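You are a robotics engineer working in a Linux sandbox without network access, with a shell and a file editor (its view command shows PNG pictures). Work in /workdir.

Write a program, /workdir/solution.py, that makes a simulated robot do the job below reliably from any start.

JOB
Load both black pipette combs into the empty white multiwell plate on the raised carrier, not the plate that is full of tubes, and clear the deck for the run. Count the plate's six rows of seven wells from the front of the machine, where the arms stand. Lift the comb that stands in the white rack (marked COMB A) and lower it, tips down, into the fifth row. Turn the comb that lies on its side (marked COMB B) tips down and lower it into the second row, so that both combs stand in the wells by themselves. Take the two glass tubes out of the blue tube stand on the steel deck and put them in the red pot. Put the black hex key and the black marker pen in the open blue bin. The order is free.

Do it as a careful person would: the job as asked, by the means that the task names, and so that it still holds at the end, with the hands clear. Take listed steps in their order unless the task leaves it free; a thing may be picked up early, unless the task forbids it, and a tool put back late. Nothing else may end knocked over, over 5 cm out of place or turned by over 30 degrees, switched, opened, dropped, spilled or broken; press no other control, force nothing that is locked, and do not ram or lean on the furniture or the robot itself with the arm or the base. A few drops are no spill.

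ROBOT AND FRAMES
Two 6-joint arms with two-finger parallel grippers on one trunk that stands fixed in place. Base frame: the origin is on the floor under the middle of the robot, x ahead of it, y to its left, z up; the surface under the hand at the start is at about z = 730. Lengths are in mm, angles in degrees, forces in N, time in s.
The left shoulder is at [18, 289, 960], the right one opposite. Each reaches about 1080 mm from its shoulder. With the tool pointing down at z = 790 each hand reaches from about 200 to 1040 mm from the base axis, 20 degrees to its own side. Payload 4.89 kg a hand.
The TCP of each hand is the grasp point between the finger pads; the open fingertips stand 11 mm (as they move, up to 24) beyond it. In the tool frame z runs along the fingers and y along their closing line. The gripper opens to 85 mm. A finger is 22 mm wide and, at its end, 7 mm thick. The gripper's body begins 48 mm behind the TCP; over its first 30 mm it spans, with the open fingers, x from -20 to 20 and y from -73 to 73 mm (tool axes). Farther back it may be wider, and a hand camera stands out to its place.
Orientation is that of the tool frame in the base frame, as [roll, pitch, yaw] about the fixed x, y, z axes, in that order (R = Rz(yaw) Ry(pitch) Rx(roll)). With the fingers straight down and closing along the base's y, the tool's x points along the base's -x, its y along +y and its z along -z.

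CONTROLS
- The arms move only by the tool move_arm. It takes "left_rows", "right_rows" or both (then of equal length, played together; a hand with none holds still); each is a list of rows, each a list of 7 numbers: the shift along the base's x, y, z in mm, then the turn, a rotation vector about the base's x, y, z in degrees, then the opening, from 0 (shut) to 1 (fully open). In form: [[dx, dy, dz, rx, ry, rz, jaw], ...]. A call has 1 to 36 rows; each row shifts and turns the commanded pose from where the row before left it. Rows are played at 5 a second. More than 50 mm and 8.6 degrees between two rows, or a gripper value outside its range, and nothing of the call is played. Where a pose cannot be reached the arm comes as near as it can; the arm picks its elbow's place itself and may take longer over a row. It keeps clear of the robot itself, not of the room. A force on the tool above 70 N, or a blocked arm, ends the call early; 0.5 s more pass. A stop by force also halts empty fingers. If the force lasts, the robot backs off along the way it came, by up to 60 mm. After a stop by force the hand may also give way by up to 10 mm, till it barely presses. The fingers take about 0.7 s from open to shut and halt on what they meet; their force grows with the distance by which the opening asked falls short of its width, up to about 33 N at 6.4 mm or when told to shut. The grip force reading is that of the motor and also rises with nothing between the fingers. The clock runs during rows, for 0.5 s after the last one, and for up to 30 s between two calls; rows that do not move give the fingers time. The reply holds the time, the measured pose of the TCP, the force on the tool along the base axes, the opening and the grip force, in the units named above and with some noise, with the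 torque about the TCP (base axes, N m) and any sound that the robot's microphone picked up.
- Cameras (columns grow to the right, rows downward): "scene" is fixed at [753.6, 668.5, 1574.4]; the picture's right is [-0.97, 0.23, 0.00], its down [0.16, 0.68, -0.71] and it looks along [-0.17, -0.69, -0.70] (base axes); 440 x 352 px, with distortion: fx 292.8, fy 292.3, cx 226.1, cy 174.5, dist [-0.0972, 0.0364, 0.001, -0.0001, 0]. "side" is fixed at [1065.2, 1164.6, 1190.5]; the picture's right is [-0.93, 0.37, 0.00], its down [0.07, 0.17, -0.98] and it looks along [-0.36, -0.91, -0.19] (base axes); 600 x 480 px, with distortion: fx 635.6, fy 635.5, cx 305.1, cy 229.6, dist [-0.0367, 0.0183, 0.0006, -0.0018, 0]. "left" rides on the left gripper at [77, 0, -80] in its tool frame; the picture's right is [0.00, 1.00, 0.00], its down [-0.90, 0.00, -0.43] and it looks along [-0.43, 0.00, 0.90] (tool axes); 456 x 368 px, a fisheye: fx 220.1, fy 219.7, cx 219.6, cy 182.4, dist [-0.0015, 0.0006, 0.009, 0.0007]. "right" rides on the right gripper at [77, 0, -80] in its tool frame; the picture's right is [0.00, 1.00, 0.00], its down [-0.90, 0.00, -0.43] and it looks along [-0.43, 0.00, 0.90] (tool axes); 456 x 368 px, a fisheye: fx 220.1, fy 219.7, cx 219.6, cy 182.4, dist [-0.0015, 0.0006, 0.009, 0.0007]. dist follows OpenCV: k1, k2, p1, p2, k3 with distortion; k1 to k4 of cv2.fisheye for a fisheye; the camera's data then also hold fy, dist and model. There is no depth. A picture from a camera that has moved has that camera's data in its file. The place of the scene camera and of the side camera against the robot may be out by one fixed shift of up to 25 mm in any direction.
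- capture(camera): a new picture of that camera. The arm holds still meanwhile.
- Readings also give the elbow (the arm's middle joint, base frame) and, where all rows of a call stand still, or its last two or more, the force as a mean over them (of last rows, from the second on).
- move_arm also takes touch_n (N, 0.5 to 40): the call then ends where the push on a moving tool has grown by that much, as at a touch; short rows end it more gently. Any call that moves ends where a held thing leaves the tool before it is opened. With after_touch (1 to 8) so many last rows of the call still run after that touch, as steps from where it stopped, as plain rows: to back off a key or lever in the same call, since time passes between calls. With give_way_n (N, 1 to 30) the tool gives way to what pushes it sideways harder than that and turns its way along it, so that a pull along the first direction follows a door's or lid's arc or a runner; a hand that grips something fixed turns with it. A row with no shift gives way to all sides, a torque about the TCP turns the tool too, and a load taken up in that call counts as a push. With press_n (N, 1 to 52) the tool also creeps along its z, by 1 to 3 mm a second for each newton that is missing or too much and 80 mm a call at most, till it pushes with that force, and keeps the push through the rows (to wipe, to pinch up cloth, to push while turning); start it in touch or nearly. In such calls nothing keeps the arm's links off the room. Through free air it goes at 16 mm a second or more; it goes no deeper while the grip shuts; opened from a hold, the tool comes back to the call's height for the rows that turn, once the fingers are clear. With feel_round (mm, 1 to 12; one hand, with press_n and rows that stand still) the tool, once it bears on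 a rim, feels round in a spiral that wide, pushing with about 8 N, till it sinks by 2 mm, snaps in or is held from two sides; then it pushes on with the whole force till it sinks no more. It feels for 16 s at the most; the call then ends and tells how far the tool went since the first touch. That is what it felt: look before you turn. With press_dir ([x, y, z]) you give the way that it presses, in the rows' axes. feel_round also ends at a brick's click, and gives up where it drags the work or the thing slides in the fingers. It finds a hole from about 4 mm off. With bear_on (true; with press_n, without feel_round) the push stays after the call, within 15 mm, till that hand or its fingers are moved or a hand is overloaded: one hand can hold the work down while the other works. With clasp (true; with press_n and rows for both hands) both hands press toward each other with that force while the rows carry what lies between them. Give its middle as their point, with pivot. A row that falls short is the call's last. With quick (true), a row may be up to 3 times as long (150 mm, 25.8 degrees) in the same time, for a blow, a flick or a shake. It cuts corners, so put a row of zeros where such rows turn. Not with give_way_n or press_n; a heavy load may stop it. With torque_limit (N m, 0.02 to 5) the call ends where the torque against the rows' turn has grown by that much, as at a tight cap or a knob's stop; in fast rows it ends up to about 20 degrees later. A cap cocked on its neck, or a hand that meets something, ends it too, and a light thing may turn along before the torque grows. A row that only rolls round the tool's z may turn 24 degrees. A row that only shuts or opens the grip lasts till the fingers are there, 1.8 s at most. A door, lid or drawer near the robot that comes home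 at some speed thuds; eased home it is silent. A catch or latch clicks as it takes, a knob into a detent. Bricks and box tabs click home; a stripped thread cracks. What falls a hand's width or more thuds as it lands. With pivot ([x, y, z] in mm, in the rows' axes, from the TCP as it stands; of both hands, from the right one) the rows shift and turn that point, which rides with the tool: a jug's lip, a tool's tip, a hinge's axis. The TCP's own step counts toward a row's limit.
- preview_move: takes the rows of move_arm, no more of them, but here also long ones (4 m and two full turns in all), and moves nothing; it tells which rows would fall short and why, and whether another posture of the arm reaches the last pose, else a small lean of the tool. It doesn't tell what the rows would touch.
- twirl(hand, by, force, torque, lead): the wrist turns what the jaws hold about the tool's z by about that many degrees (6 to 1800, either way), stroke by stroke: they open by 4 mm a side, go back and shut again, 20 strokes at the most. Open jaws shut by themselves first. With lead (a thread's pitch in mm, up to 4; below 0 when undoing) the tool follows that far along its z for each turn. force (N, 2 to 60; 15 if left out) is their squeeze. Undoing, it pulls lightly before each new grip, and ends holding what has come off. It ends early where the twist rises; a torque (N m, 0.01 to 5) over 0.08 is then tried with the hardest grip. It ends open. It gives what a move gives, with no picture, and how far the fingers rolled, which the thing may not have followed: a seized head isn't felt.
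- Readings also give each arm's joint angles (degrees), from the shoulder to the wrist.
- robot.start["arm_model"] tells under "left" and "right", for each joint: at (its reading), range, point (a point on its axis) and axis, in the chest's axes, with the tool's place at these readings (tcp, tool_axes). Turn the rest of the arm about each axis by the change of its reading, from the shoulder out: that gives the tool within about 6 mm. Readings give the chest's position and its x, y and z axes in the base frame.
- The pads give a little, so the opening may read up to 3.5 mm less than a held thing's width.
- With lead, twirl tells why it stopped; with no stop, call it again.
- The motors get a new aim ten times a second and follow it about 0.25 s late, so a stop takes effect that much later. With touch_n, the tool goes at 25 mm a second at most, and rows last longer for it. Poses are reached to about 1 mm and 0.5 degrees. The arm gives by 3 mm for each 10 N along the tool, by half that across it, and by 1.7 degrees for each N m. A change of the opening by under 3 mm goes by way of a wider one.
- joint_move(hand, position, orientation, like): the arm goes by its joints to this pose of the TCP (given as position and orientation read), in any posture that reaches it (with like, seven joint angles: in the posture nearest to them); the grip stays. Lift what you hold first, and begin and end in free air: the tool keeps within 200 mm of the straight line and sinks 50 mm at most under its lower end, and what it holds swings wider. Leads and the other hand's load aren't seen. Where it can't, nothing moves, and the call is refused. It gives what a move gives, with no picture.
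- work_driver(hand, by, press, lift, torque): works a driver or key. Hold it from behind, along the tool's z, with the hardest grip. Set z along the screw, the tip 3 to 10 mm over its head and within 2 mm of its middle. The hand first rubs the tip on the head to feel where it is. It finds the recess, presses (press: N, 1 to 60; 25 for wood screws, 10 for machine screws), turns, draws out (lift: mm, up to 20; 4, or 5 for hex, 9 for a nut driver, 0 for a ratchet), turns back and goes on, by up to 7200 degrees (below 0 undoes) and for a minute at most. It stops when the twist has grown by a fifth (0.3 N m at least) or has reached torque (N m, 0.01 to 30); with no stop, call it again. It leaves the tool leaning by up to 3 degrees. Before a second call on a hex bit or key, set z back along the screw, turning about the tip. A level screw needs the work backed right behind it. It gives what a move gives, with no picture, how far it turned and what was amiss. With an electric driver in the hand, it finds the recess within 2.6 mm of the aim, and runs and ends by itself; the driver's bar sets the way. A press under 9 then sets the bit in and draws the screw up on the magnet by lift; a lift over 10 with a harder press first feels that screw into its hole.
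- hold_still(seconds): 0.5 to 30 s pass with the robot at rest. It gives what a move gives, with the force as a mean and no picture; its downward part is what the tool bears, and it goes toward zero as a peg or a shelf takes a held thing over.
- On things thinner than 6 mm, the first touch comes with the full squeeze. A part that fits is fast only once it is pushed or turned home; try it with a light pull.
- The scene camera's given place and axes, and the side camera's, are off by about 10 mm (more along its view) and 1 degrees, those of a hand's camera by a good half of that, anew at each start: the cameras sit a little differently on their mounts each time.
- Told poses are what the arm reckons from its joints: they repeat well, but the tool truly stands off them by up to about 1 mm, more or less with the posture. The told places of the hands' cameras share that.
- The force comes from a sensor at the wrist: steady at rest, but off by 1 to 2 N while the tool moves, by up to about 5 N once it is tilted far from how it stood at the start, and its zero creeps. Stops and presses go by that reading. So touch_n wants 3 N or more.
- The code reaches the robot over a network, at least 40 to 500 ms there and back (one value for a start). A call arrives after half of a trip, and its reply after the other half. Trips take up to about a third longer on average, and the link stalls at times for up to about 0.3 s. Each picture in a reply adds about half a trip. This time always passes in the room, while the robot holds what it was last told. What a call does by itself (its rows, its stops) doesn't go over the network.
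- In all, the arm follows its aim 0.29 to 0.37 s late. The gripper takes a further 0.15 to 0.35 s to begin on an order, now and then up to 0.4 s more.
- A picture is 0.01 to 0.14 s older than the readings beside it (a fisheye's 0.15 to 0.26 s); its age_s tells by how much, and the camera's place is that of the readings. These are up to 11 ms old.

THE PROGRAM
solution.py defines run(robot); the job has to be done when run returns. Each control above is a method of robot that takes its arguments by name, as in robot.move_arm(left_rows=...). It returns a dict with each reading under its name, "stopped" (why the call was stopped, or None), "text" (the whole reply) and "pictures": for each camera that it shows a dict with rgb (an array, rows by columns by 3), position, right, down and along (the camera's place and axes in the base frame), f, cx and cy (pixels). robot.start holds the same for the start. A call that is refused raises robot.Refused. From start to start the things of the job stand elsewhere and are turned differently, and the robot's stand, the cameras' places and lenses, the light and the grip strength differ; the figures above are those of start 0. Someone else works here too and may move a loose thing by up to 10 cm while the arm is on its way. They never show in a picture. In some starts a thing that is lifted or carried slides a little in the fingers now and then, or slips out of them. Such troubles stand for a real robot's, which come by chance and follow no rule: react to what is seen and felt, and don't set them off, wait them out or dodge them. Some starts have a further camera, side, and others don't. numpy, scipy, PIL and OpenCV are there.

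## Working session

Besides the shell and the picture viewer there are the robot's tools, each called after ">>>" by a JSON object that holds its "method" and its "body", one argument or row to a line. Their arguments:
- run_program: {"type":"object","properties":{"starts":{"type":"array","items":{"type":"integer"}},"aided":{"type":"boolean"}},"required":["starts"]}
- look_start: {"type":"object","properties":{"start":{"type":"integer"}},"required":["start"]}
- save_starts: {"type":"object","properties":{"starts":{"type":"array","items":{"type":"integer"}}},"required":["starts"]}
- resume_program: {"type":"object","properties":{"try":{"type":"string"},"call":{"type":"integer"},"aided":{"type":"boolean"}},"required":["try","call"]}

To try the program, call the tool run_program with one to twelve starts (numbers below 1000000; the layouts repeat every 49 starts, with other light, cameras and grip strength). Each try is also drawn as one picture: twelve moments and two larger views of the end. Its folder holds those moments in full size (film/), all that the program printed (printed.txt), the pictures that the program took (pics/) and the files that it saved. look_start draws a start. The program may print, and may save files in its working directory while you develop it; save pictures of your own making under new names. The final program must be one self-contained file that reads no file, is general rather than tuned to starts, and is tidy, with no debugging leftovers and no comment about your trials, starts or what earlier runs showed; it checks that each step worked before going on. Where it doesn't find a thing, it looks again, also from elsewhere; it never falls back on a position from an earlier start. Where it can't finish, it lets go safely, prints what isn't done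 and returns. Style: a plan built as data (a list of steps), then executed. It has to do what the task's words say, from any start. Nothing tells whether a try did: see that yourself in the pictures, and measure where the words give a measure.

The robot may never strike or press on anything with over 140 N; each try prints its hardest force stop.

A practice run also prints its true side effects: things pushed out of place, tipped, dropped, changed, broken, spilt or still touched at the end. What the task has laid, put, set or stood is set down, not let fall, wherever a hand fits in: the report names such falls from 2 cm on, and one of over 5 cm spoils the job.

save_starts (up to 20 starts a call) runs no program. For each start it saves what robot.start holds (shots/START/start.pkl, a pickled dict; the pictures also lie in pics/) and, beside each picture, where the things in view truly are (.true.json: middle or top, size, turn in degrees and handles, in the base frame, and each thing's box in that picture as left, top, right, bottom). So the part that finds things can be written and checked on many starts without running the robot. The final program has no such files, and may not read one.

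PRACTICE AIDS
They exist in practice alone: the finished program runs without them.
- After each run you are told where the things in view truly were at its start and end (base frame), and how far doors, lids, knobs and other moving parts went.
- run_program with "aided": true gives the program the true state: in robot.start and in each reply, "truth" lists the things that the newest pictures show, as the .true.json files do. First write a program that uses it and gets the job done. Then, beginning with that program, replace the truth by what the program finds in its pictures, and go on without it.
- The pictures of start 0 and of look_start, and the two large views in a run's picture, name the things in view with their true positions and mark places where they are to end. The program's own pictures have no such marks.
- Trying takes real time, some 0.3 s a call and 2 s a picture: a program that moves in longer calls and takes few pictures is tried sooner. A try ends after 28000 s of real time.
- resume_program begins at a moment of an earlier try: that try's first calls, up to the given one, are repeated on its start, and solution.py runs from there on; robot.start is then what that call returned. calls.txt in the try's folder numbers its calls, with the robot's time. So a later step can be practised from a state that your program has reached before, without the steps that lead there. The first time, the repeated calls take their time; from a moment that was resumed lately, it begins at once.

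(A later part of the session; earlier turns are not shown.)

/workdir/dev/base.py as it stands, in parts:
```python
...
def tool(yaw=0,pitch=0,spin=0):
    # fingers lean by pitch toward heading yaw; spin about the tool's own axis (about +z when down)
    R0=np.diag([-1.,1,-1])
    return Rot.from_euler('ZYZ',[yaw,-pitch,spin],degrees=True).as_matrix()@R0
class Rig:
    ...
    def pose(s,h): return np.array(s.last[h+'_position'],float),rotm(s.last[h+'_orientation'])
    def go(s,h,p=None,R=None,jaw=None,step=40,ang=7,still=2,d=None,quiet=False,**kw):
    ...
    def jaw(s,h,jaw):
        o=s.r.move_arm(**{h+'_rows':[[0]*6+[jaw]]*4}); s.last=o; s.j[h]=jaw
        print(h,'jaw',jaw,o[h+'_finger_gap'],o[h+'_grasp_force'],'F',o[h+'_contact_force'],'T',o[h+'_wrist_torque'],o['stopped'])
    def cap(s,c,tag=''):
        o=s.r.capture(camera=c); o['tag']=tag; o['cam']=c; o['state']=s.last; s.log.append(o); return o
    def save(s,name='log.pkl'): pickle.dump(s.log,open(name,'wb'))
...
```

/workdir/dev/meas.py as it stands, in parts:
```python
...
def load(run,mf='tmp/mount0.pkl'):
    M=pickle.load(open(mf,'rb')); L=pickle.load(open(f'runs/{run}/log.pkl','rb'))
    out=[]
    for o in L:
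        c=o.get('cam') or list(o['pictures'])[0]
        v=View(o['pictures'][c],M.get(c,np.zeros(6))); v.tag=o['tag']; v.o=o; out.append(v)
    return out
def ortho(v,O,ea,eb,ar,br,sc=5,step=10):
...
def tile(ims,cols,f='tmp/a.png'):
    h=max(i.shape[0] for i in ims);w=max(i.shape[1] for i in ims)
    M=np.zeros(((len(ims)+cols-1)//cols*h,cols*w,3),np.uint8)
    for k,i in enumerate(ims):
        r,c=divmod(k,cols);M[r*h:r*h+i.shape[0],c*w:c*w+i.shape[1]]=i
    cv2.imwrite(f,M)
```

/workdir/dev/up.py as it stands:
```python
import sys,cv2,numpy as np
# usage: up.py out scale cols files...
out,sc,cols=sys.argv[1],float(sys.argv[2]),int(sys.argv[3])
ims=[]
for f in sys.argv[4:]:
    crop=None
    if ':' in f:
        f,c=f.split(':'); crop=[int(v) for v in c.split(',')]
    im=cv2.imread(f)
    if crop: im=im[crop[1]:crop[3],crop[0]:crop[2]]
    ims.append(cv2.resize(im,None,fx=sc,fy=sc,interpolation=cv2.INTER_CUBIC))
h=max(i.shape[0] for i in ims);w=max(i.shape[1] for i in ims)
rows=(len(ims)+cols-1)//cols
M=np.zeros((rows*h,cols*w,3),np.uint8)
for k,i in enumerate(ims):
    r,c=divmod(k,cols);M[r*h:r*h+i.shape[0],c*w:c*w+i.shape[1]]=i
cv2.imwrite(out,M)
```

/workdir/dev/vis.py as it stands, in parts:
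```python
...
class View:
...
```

View /workdir/tmp/a.png

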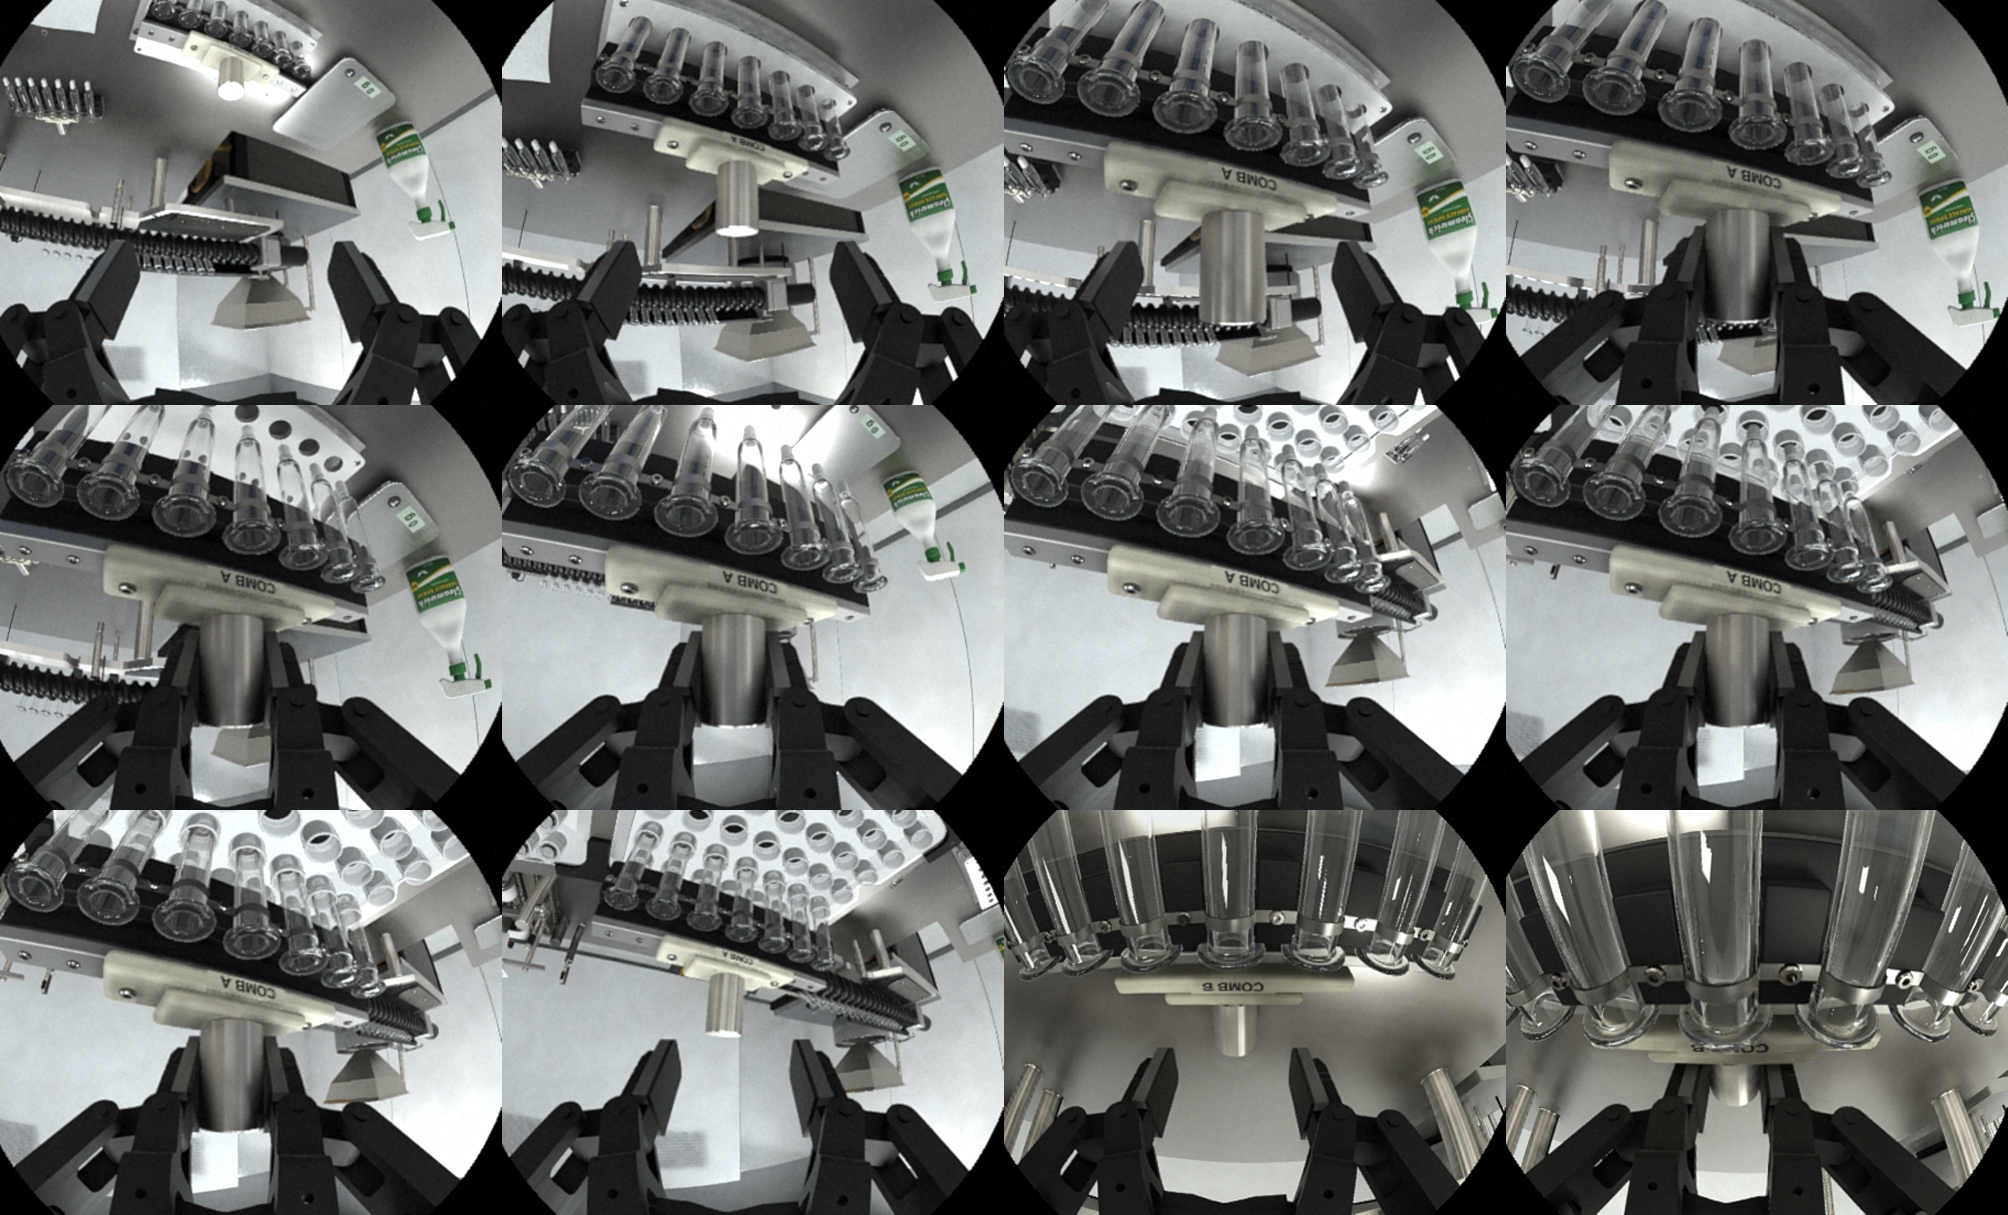

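View /workdir/tmp/b.png

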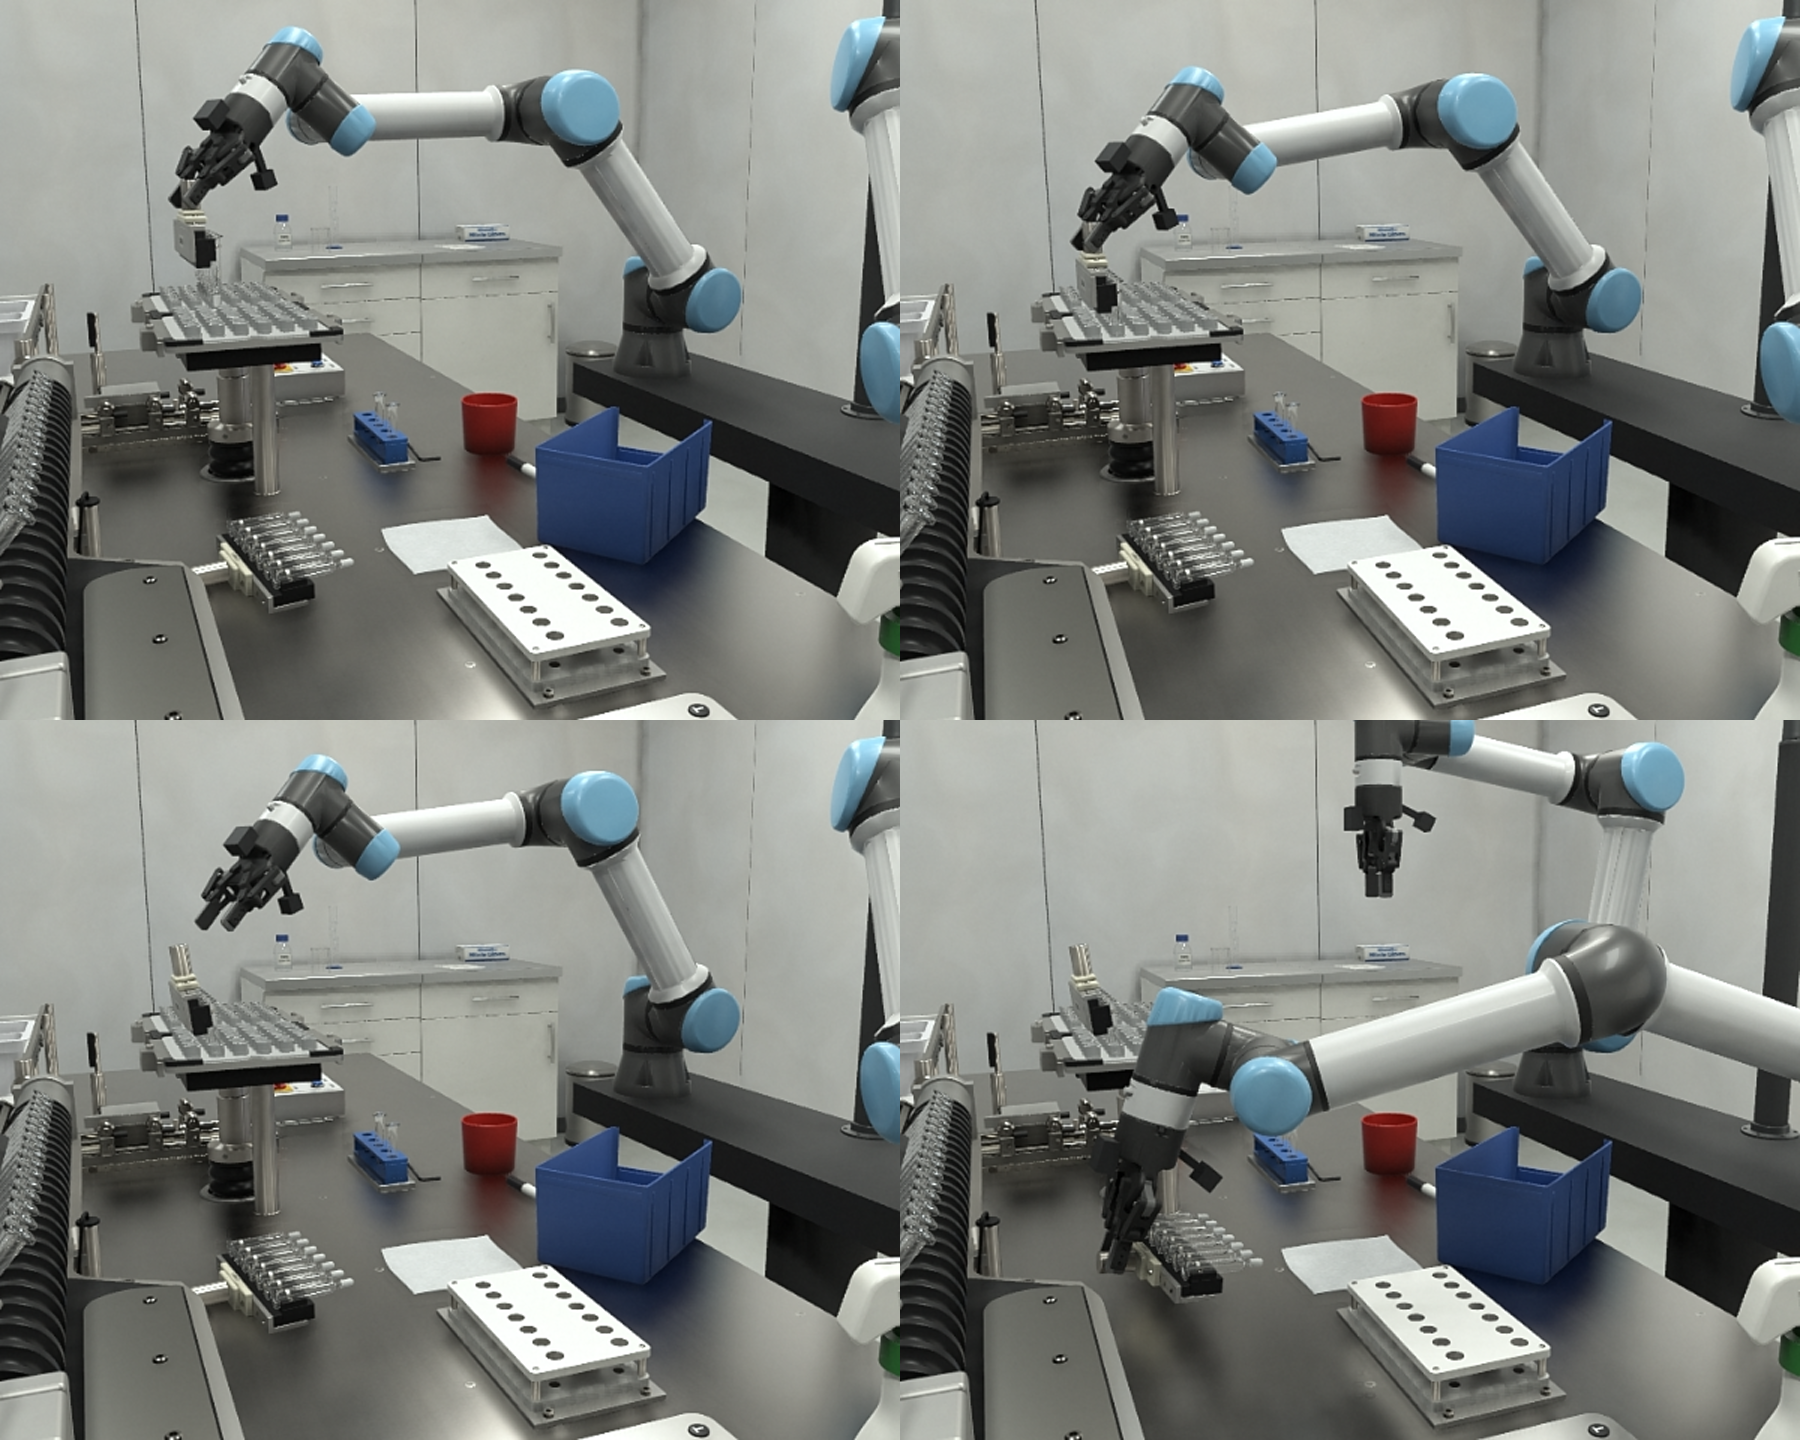

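```bash
cd /workdir; cat > dev/e4.py <<'E'
def Rz(a): return Rot.from_euler('z',a,degrees=True).as_matrix()
def Ry(a): return Rot.from_euler('y',a,degrees=True).as_matrix()
def tr(g,n='pipette comb'):
    t=[t for t in g.last.get('truth',[]) if t['name']==n][-1]
    p,R=g.pose('left')
    print('   ',g.last['time'],t['centre'],t['yaw'],t['tilt'],t['foot_top_z'],((np.array(t['handles'][0])-p)@R).round(1),g.last['left_wrist_torque'],g.last['left_grasp_force'])
def run(robot):
    g=Rig(robot)
    u=Rz(8)[:,0]; H=np.array([874,99,745.])+u*2; R=tool(8,0)
    P=H-R[:,2]*11
    g.go('left',[600,250,1100],tool(0,10),quiet=True)
    g.go('left',P+[-30,0,120],R,jaw=.65,quiet=True)
    g.go('left',P+[0,0,30],R,quiet=True); g.cap('left','preB')
    g.go('left',P,R,step=10,touch_n=5)
    g.jaw('left',0); tr(g)
    g.go('left',d=[-30,30,170],step=30,still=0); g.cap('side');tr(g)
    for i in range(8):
        g.last=robot.hold_still(seconds=1+i); tr(g)
    for j in (21,22,23,23.5,24):
        g.jaw('left',j/85); tr(g)
        for i in range(2):
            g.last=robot.hold_still(seconds=2); tr(g)
    g.cap('side')
    g.save()
E
cat dev/base.py dev/e4.py > solution.py
```

```text
(no output)
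```

>>> {"method": "run_program", "body": {
  "starts": [2],
  "aided": true
}}

```text
start 2: the program ran to its end; ended at 94 s after 32 calls; force stops 0; side effects: none; picture: runs/007_start2/film.png
truly, at the start (base frame, mm): pipette comb middle [550.0, 340.0, 815.0], turned -90.0 degrees; left plate fifth row top [826.0, -183.0, 964.0], turned -90.0 degrees; pipette comb middle [815.0, 91.0, 751.0], turned -82.0 degrees; left plate second row top [735.0, -183.0, 964.0], turned -90.0 degrees; glass tube middle [550.0, -236.0, 788.0], turned -90.0 degrees; reject pot middle [426.0, -245.0, 773.0], turned -9.0 degrees; glass tube middle [550.0, -308.0, 788.0], turned -90.0 degrees; hex key middle [447.0, -59.0, 732.0], turned 1.0 degrees; parts bin middle [343.0, 179.0, 792.0], turned 130.0 degrees; marker pen middle [581.0, -41.0, 739.0], turned -35.0 degrees; glass tube middle [705.0, -350.0, 955.0], turned -90.0 degrees; glass tube middle [705.0, -378.0, 955.0], turned -90.0 degrees; glass tube middle [705.0, -407.0, 955.0], turned -90.0 degrees; glass tube middle [736.0, -350.0, 955.0], turned -90.0 degrees; glass tube middle [736.0, -379.0, 955.0], turned -90.0 degrees; glass tube middle [705.0, -435.0, 955.0], turned -90.0 degrees
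truly, at the end (base frame, mm): pipette comb middle [550.0, 340.0, 815.0], turned -90.0 degrees; left plate fifth row top [826.0, -183.0, 964.0], turned -90.0 degrees; pipette comb middle [913.0, 154.0, 751.0], turned -88.0 degrees; left plate second row top [735.0, -183.0, 964.0], turned -90.0 degrees; glass tube middle [550.0, -236.0, 788.0], turned -90.0 degrees; reject pot middle [426.0, -245.0, 773.0], turned -9.0 degrees; glass tube middle [550.0, -308.0, 788.0], turned -90.0 degrees; hex key middle [447.0, -59.0, 732.0], turned 1.0 degrees; parts bin middle [343.0, 179.0, 792.0], turned 130.0 degrees; marker pen middle [581.0, -41.0, 739.0], turned -35.0 degrees; glass tube middle [1057.0, 127.0, 954.0], turned -90.0 degrees; glass tube middle [1057.0, 155.0, 954.0], turned -90.0 degrees; glass tube middle [1057.0, 98.0, 954.0], turned -90.0 degrees; glass tube middle [1057.0, 183.0, 954.0], turned -90.0 degrees; glass tube middle [1057.0, 212.0, 954.0], turned -90.0 degrees; glass tube middle [1057.0, 240.0, 954.0], turned -90.0 degrees
0.33, 0.0] 37.6
    28.2 [786.0, 121.0, 921.0] -82.0 90 [899.0, 943.0] [ 2.2  0.3 11.2] [-0.01, -0.28, 0.01] 37.4
    33.9 [786.0, 121.0, 921.0] -82.0 90 [899.0, 943.0] [ 2.2  0.3 11.2] [-0.02, -0.28, 0.01] 37.7
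    40.7 [786.0, 121.0, 921.0] -82.0 90 [899.0, 943.0] [ 2.2  0.3 11.2] [0.04, -0.26, 0.0] 38.3
    48.5 [785.0, 121.0, 921.0] -82.0 89 [898.0, 943.0] [ 2.2  0.3 11.2] [0.07, -0.31, 0.01] 37.7
    57.2 [785.0, 121.0, 921.0] -82.0 89 [898.0, 943.0] [ 2.1  0.3 11.2] [0.01, -0.25, 0.01] 37.4
left jaw 0.24705882352941178 20.8 0.1 F [-0.1, 0.0, -0.2] T [-0.02, -0.04, -0.01] stopped in row 4 (left hand): the held thing left the tool; the commanded pose is now the measured one
    58.8 [913.0, 154.0, 751.0] -88.0 86 [724.0, 778.0] [-12.1  21.6 168.2] [-0.02, -0.04, -0.01] 0.1
    61.5 [913.0, 154.0, 751.0] -88.0 86 [724.0, 778.0] [-12.2  21.6 167.9] [-0.04, -0.05, -0.01] 0.0
    64.3 [913.0, 154.0, 751.0] -88.0 86 [724.0, 778.0] [-12.2  21.6 167.9] [-0.04, -0.03, -0.01] 0.1
left jaw 0.25882352941176473 21.9 0.1 F [-0.1, 0.1, 0.3] T [-0.02, -0.03, 0.0] None
    66.6 [913.0, 154.0, 751.0] -88.0 86 [724.0, 778.0] [-12.2  21.6 167.9] [-0.02, -0.03, 0.0] 0.1
    69.4 [913.0, 154.0, 751.0] -88.0 86 [724.0, 778.0] [-12.2  21.6 167.9] [-0.05, -0.01, 0.0] 0.0
    72.1 [913.0, 154.0, 751.0] -88.0 86 [724.0, 778.0] [-12.2  21.6 167.9] [0.0, 0.0, 0.01] 0.1
left jaw 0.27058823529411763 23.2 0.1 F [0.1, 0.2, 0.0] T [-0.02, 0.0, -0.01] None
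    73.8 [913.0, 154.0, 751.0] -88.0 86 [724.0, 778.0] [-12.2  21.6 167.9] [-0.02, 0.0, -0.01] 0.1
    76.5 [913.0, 154.0, 751.0] -88.0 86 [724.0, 778.0] [-12.2  21.6 167.9] [-0.01, 0.02, 0.0] 0.1
    79.3 [913.0, 154.0, 751.0] -88.0 86 [724.0, 778.0] [-12.2  21.6 167.9] [0.0, 0.03, 0.0] 0.0
left jaw 0.27647058823529413 23.2 0.0 F [0.0, -0.1, 0.0] T [0.02, 0.0, 0.0] None
    81.0 [913.0, 154.0, 751.0] -88.0 86 [724.0, 778.0] [-12.2  21.6 167.9] [0.02, 0.0, 0.0] 0.0
    83.7 [913.0, 154.0, 751.0] -88.0 86 [724.0, 778.0] [-12.2  21.6 167.9] [0.04, -0.02, 0.0] 0.0
    86.5 [913.0, 154.0, 751.0] -88.0 86 [724.0, 778.0] [-12.2  21.6 167.9] [0.04, -0.01, 0.0] 0.0
left jaw 0.2823529411764706 23.2 0.1 F [-0.4, 0.0, 0.2] T [-0.01, -0.07, -0.01] None
    88.2 [913.0, 154.0, 751.0] -88.0 86 [724.0, 778.0] [-12.2  21.6 167.9] [-0.01, -0.07, -0.01] 0.1
    90.9 [913.0, 154.0, 751.0] -88.0 86 [724.0, 778.0] [-12.2  21.6 167.9] [0.01, -0.06, 0.01] 0.2
    93.7 [913.0, 154.0, 751.0] -88.0 86 [724.0, 778.0] [-12.2  21.6 167.9] [0.06, -0.02, 0.0] 0.2
```

```bash
cd /workdir; cut -c1-150 runs/007_start2/printed.txt
```

```text
left t 10.4 pos [875.5, 99.0, 756.3] err [-0.5 -0.3  0.3] aerr 0.1 F [0.5, 0.1, 0.3] T [-0.03, 0.03, 0.0] gap 55.1 0.1 q [13, 68, 0, 40, 108, 90, 21] 
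left jaw 0 24.8 38.0 F [-0.7, 0.4, 0.3] T [0.1, -0.03, 0.02] None
    12.7 [815.0, 91.0, 751.0] -82.0 90 [730.0, 773.0] [ 1.4  0.2 11.4] [0.1, -0.03, 0.02] 38.0
left t 14.8 pos [845.8, 129.1, 925.6] err [ 0.4  0.1 -0.8] aerr 0.4 F [0.2, 0.3, -4.8] T [-0.03, -0.27, -0.01] gap 24.8 37.3 q [11, 52, 0, 45, 98, 90,
    14.8 [785.0, 121.0, 920.0] -82.0 90 [898.0, 942.0] [ 1.9  0.1 11.6] [-0.03, -0.27, -0.01] 37.3
    16.9 [786.0, 121.0, 921.0] -82.0 90 [899.0, 943.0] [ 2.1  0.3 11.2] [0.01, -0.28, 0.01] 38.2
    19.7 [786.0, 121.0, 921.0] -82.0 90 [899.0, 943.0] [ 2.2  0.3 11.2] [0.01, -0.37, 0.0] 37.6
    23.4 [786.0, 121.0, 921.0] -82.0 90 [899.0, 943.0] [ 2.2  0.3 11.2] [0.03, -0.33, 0.0] 37.6
    28.2 [786.0, 121.0, 921.0] -82.0 90 [899.0, 943.0] [ 2.2  0.3 11.2] [-0.01, -0.28, 0.01] 37.4
    33.9 [786.0, 121.0, 921.0] -82.0 90 [899.0, 943.0] [ 2.2  0.3 11.2] [-0.02, -0.28, 0.01] 37.7
    40.7 [786.0, 121.0, 921.0] -82.0 90 [899.0, 943.0] [ 2.2  0.3 11.2] [0.04, -0.26, 0.0] 38.3
    48.5 [785.0, 121.0, 921.0] -82.0 89 [898.0, 943.0] [ 2.2  0.3 11.2] [0.07, -0.31, 0.01] 37.7
    57.2 [785.0, 121.0, 921.0] -82.0 89 [898.0, 943.0] [ 2.1  0.3 11.2] [0.01, -0.25, 0.01] 37.4
left jaw 0.24705882352941178 20.8 0.1 F [-0.1, 0.0, -0.2] T [-0.02, -0.04, -0.01] stopped in row 4 (left hand): the held thing left the tool; the comm
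    58.8 [913.0, 154.0, 751.0] -88.0 86 [724.0, 778.0] [-12.1  21.6 168.2] [-0.02, -0.04, -0.01] 0.1
    61.5 [913.0, 154.0, 751.0] -88.0 86 [724.0, 778.0] [-12.2  21.6 167.9] [-0.04, -0.05, -0.01] 0.0
    64.3 [913.0, 154.0, 751.0] -88.0 86 [724.0, 778.0] [-12.2  21.6 167.9] [-0.04, -0.03, -0.01] 0.1
left jaw 0.25882352941176473 21.9 0.1 F [-0.1, 0.1, 0.3] T [-0.02, -0.03, 0.0] None
    66.6 [913.0, 154.0, 751.0] -88.0 86 [724.0, 778.0] [-12.2  21.6 167.9] [-0.02, -0.03, 0.0] 0.1
    69.4 [913.0, 154.0, 751.0] -88.0 86 [724.0, 778.0] [-12.2  21.6 167.9] [-0.05, -0.01, 0.0] 0.0
    72.1 [913.0, 154.0, 751.0] -88.0 86 [724.0, 778.0] [-12.2  21.6 167.9] [0.0, 0.0, 0.01] 0.1
left jaw 0.27058823529411763 23.2 0.1 F [0.1, 0.2, 0.0] T [-0.02, 0.0, -0.01] None
    73.8 [913.0, 154.0, 751.0] -88.0 86 [724.0, 778.0] [-12.2  21.6 167.9] [-0.02, 0.0, -0.01] 0.1
    76.5 [913.0, 154.0, 751.0] -88.0 86 [724.0, 778.0] [-12.2  21.6 167.9] [-0.01, 0.02, 0.0] 0.1
    79.3 [913.0, 154.0, 751.0] -88.0 86 [724.0, 778.0] [-12.2  21.6 167.9] [0.0, 0.03, 0.0] 0.0
left jaw 0.27647058823529413 23.2 0.0 F [0.0, -0.1, 0.0] T [0.02, 0.0, 0.0] None
    81.0 [913.0, 154.0, 751.0] -88.0 86 [724.0, 778.0] [-12.2  21.6 167.9] [0.02, 0.0, 0.0] 0.0
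    83.7 [913.0, 154.0, 751.0] -88.0 86 [724.0, 778.0] [-12.2  21.6 167.9] [0.04, -0.02, 0.0] 0.0
    86.5 [913.0, 154.0, 751.0] -88.0 86 [724.0, 778.0] [-12.2  21.6 167.9] [0.04, -0.01, 0.0] 0.0
left jaw 0.2823529411764706 23.2 0.1 F [-0.4, 0.0, 0.2] T [-0.01, -0.07, -0.01] None
    88.2 [913.0, 154.0, 751.0] -88.0 86 [724.0, 778.0] [-12.2  21.6 167.9] [-0.01, -0.07, -0.01] 0.1
    90.9 [913.0, 154.0, 751.0] -88.0 86 [724.0, 778.0] [-12.2  21.6 167.9] [0.01, -0.06, 0.01] 0.2
    93.7 [913.0, 154.0, 751.0] -88.0 86 [724.0, 778.0] [-12.2  21.6 167.9] [0.06, -0.02, 0.0] 0.2
```

```bash
cd /workdir; python3 - <<'E'
import pickle,numpy as np
for s in range(0,49,3):
    d=pickle.load(open(f'shots/{s}/start.pkl','rb')); p=d['pictures']
    print(s,d['left_position'],d['left_orientation'],d['right_position'],d['right_orientation'],p['left']['f'],p['right']['f'],p['left']['rgb'].shape,p['left']['model'],p['left']['cx'],p['left']['cy'],d['chest position'])
E
python3 dev/up.py tmp/b.png 1 4 shots/{1,3,5,6,10,14,16,20,30,33,39,46}/pics/000_right.png
```

```text
0 [448.1, 155.6, 1222.6] [179.9, 0.0, -180.0] [478.0, -292.1, 1216.1] [179.9, 0.0, 179.9] 220.1 220.1 (368, 456, 3) fisheye 219.6 182.4 [0.0, 0.0, 960.0]
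3 [385.4, 45.6, 1273.4] [-179.9, 0.0, 179.9] [564.3, -443.0, 1214.0] [180.0, 0.0, -180.0] 220.1 220.1 (368, 456, 3) fisheye 219.6 182.4 [0.2, 0.1, 959.9]
6 [460.6, 114.3, 1185.5] [180.0, 0.0, 180.0] [495.7, -260.4, 1217.8] [-180.0, 0.0, -179.9] 220.1 220.1 (368, 456, 3) fisheye 219.6 182.4 [-0.1, 0.0, 960.1]
9 [457.3, 125.7, 1205.0] [180.0, 0.0, 179.9] [511.0, -230.2, 1212.7] [180.0, 0.0, 180.0] 220.1 220.1 (368, 456, 3) fisheye 219.6 182.4 [-0.1, -0.0, 960.2]
12 [358.1, 149.5, 1273.5] [-180.0, 0.0, -180.0] [422.1, -215.3, 1254.9] [-180.0, 0.0, -180.0] 220.1 220.1 (368, 456, 3) fisheye 219.6 182.4 [-0.1, -0.0, 960.0]
15 [363.8, 134.7, 1282.2] [180.0, 0.0, -180.0] [465.9, -311.8, 1256.7] [-179.9, 0.0, 179.9] 220.1 220.1 (368, 456, 3) fisheye 219.6 182.4 [0.1, 0.2, 959.9]
18 [376.2, 95.2, 1262.6] [179.9, 0.0, 179.9] [481.1, -288.5, 1233.5] [-179.9, -0.1, 180.0] 220.1 220.1 (368, 456, 3) fisheye 219.6 182.4 [0.1, -0.0, 959.9]
21 [372.2, 109.9, 1254.3] [-180.0, 0.1, 180.0] [488.8, -274.7, 1204.4] [-180.0, 0.0, -180.0] 220.1 220.1 (368, 456, 3) fisheye 219.6 182.4 [-0.1, -0.1, 960.0]
24 [446.9, 158.8, 1204.4] [-180.0, 0.1, 180.0] [365.1, -131.9, 1268.6] [-180.0, 0.0, -180.0] 220.1 220.1 (368, 456, 3) fisheye 219.6 182.4 [-0.1, -0.1, 960.0]
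27 [376.2, 96.7, 1269.7] [179.9, 0.1, -180.0] [454.6, -327.7, 1233.9] [180.0, 0.1, 180.0] 220.1 220.1 (368, 456, 3) fisheye 219.6 182.4 [-0.1, 0.1, 959.9]
30 [386.8, 34.6, 1198.7] [180.0, 0.0, -180.0] [440.8, -346.0, 1248.4] [-180.0, 0.1, 180.0] 220.1 220.1 (368, 456, 3) fisheye 219.6 182.4 [-0.2, 0.0, 960.1]
33 [378.6, 86.5, 1243.1] [180.0, 0.0, -180.0] [531.7, -370.1, 1212.6] [-179.8, 0.1, -180.0] 220.1 220.1 (368, 456, 3) fisheye 219.6 182.4 [0.0, 0.0, 960.1]
36 [381.4, 72.2, 1255.4] [-180.0, 0.0, -180.0] [497.9, -258.1, 1191.4] [180.0, 0.0, -180.0] 220.1 220.1 (368, 456, 3) fisheye 219.6 182.4 [-0.2, 0.0, 960.1]
39 [386.1, 41.0, 1262.8] [-180.0, 0.0, -180.0] [463.6, -315.1, 1197.4] [-180.0, 0.0, -180.0] 220.1 220.1 (368, 456, 3) fisheye 219.6 182.4 [0.0, 0.0, 960.0]
42 [465.6, 89.6, 1187.7] [180.0, 0.0, 180.0] [480.5, -288.7, 1237.3] [-179.9, 0.0, -179.9] 220.1 220.1 (368, 456, 3) fisheye 219.6 182.4 [0.0, -0.0, 960.2]
45 [358.5, 148.5, 1281.9] [180.0, 0.0, 180.0] [419.5, -221.1, 1279.3] [180.0, -0.1, 180.0] 220.1 220.1 (368, 456, 3) fisheye 219.6 182.4 [-0.1, -0.0, 960.0]
48 [377.2, 91.9, 1277.3] [-180.0, 0.1, -180.0] [434.3, -354.5, 1215.6] [-180.0, 0.1, 180.0] 220.1 220.1 (368, 456, 3) fisheye 219.6 182.4 [0.0, -0.0, 960.2]
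```

View /workdir/tmp/b.png

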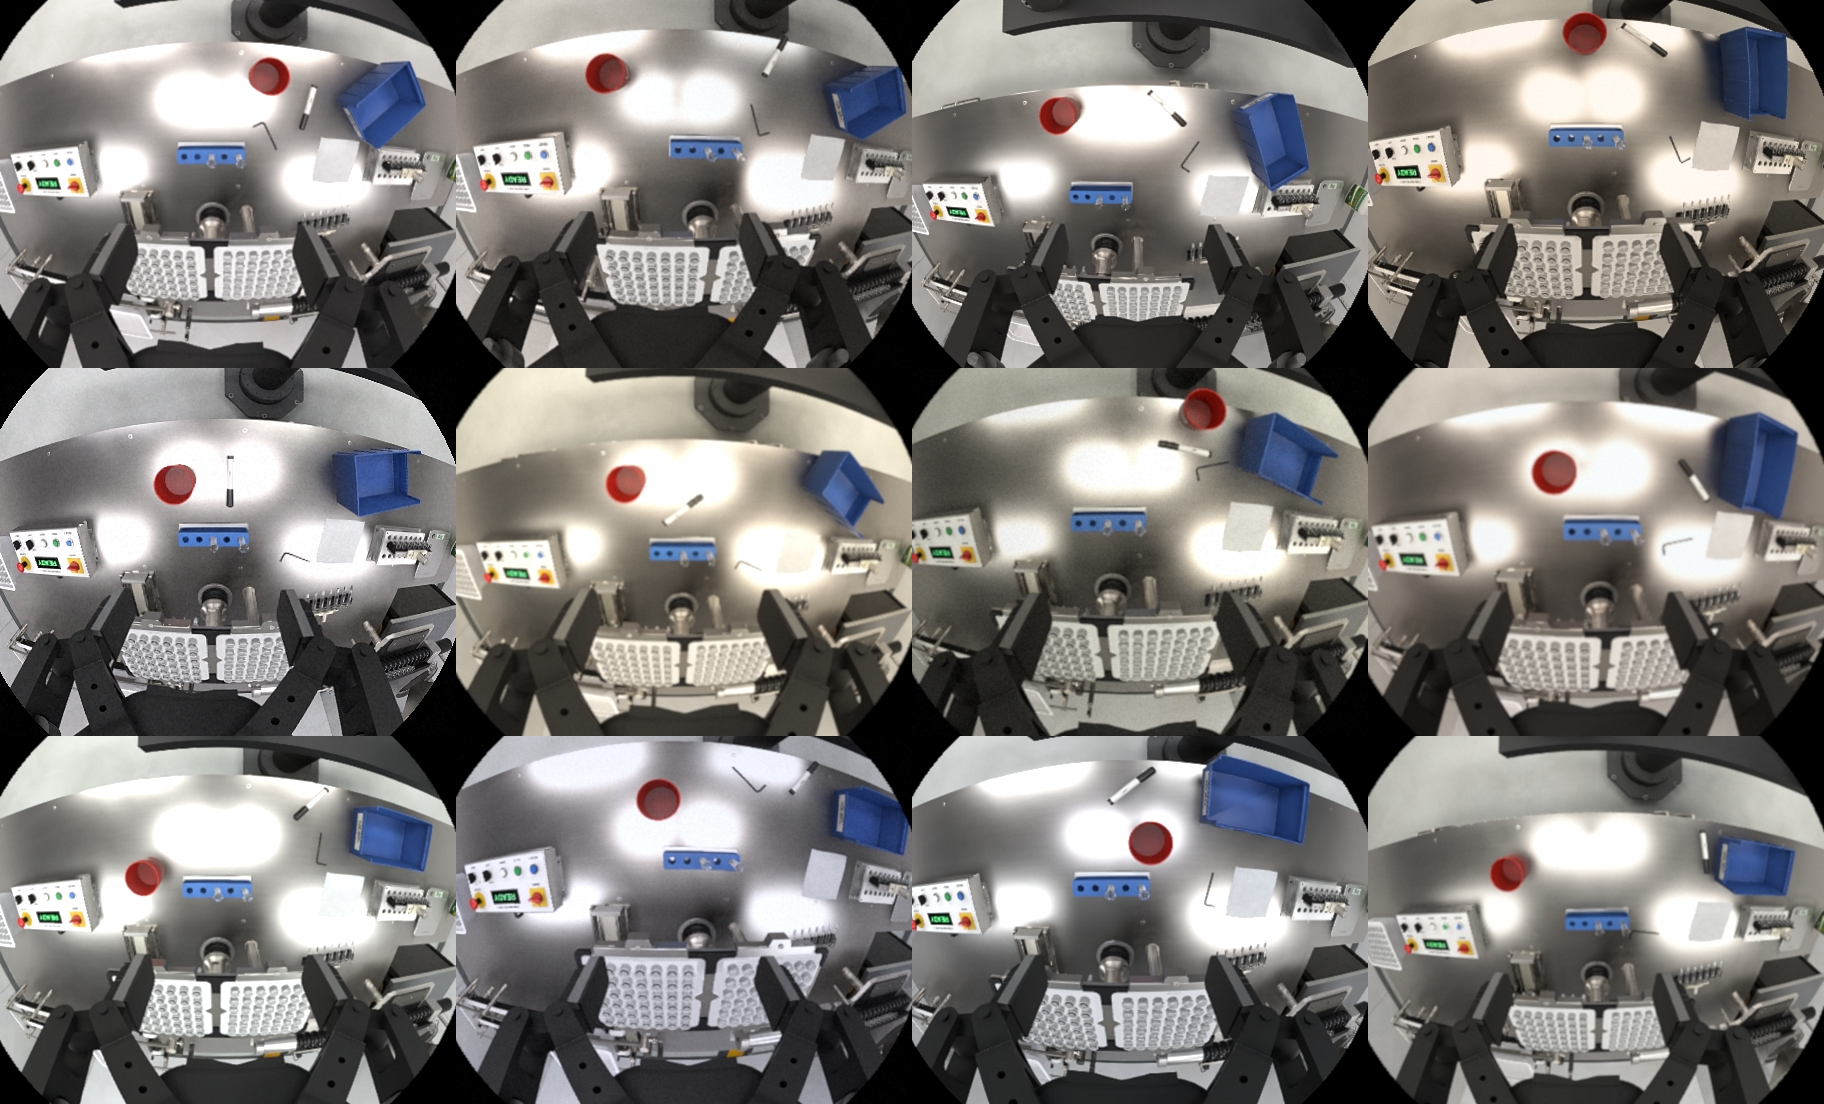

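```bash
cd /workdir; cat > dev/t4.py <<'E'
from meas import *
st=pickle.load(open('shots/0/start.pkl','rb'))
v=View(st['pictures']['side'])
a=ortho(v,[448,155.6,1222.6],[-1,0,0],[0,0,-1],(-130,130),(-170,40),3.2,20)
V=load('004_start0')
p=[v for v in V if v.tag=='plate']
b=ortho(p[0],[880.5,-183,985],[0,1,0],[1,0,0],(-400,160),(-160,160),1.8,20)
b2=ortho(p[1],[880.5,-183,985],[0,1,0],[1,0,0],(-400,160),(-160,160),1.8,20)
c=ortho(v,[880.5,-70,1000],[-1,0,0],[0,0,-1],(-200,200),(-30,280),2.2,20)
tile([a,c,b,b2],2)
E
python3 dev/t4.py
```

```text
(no output)
```

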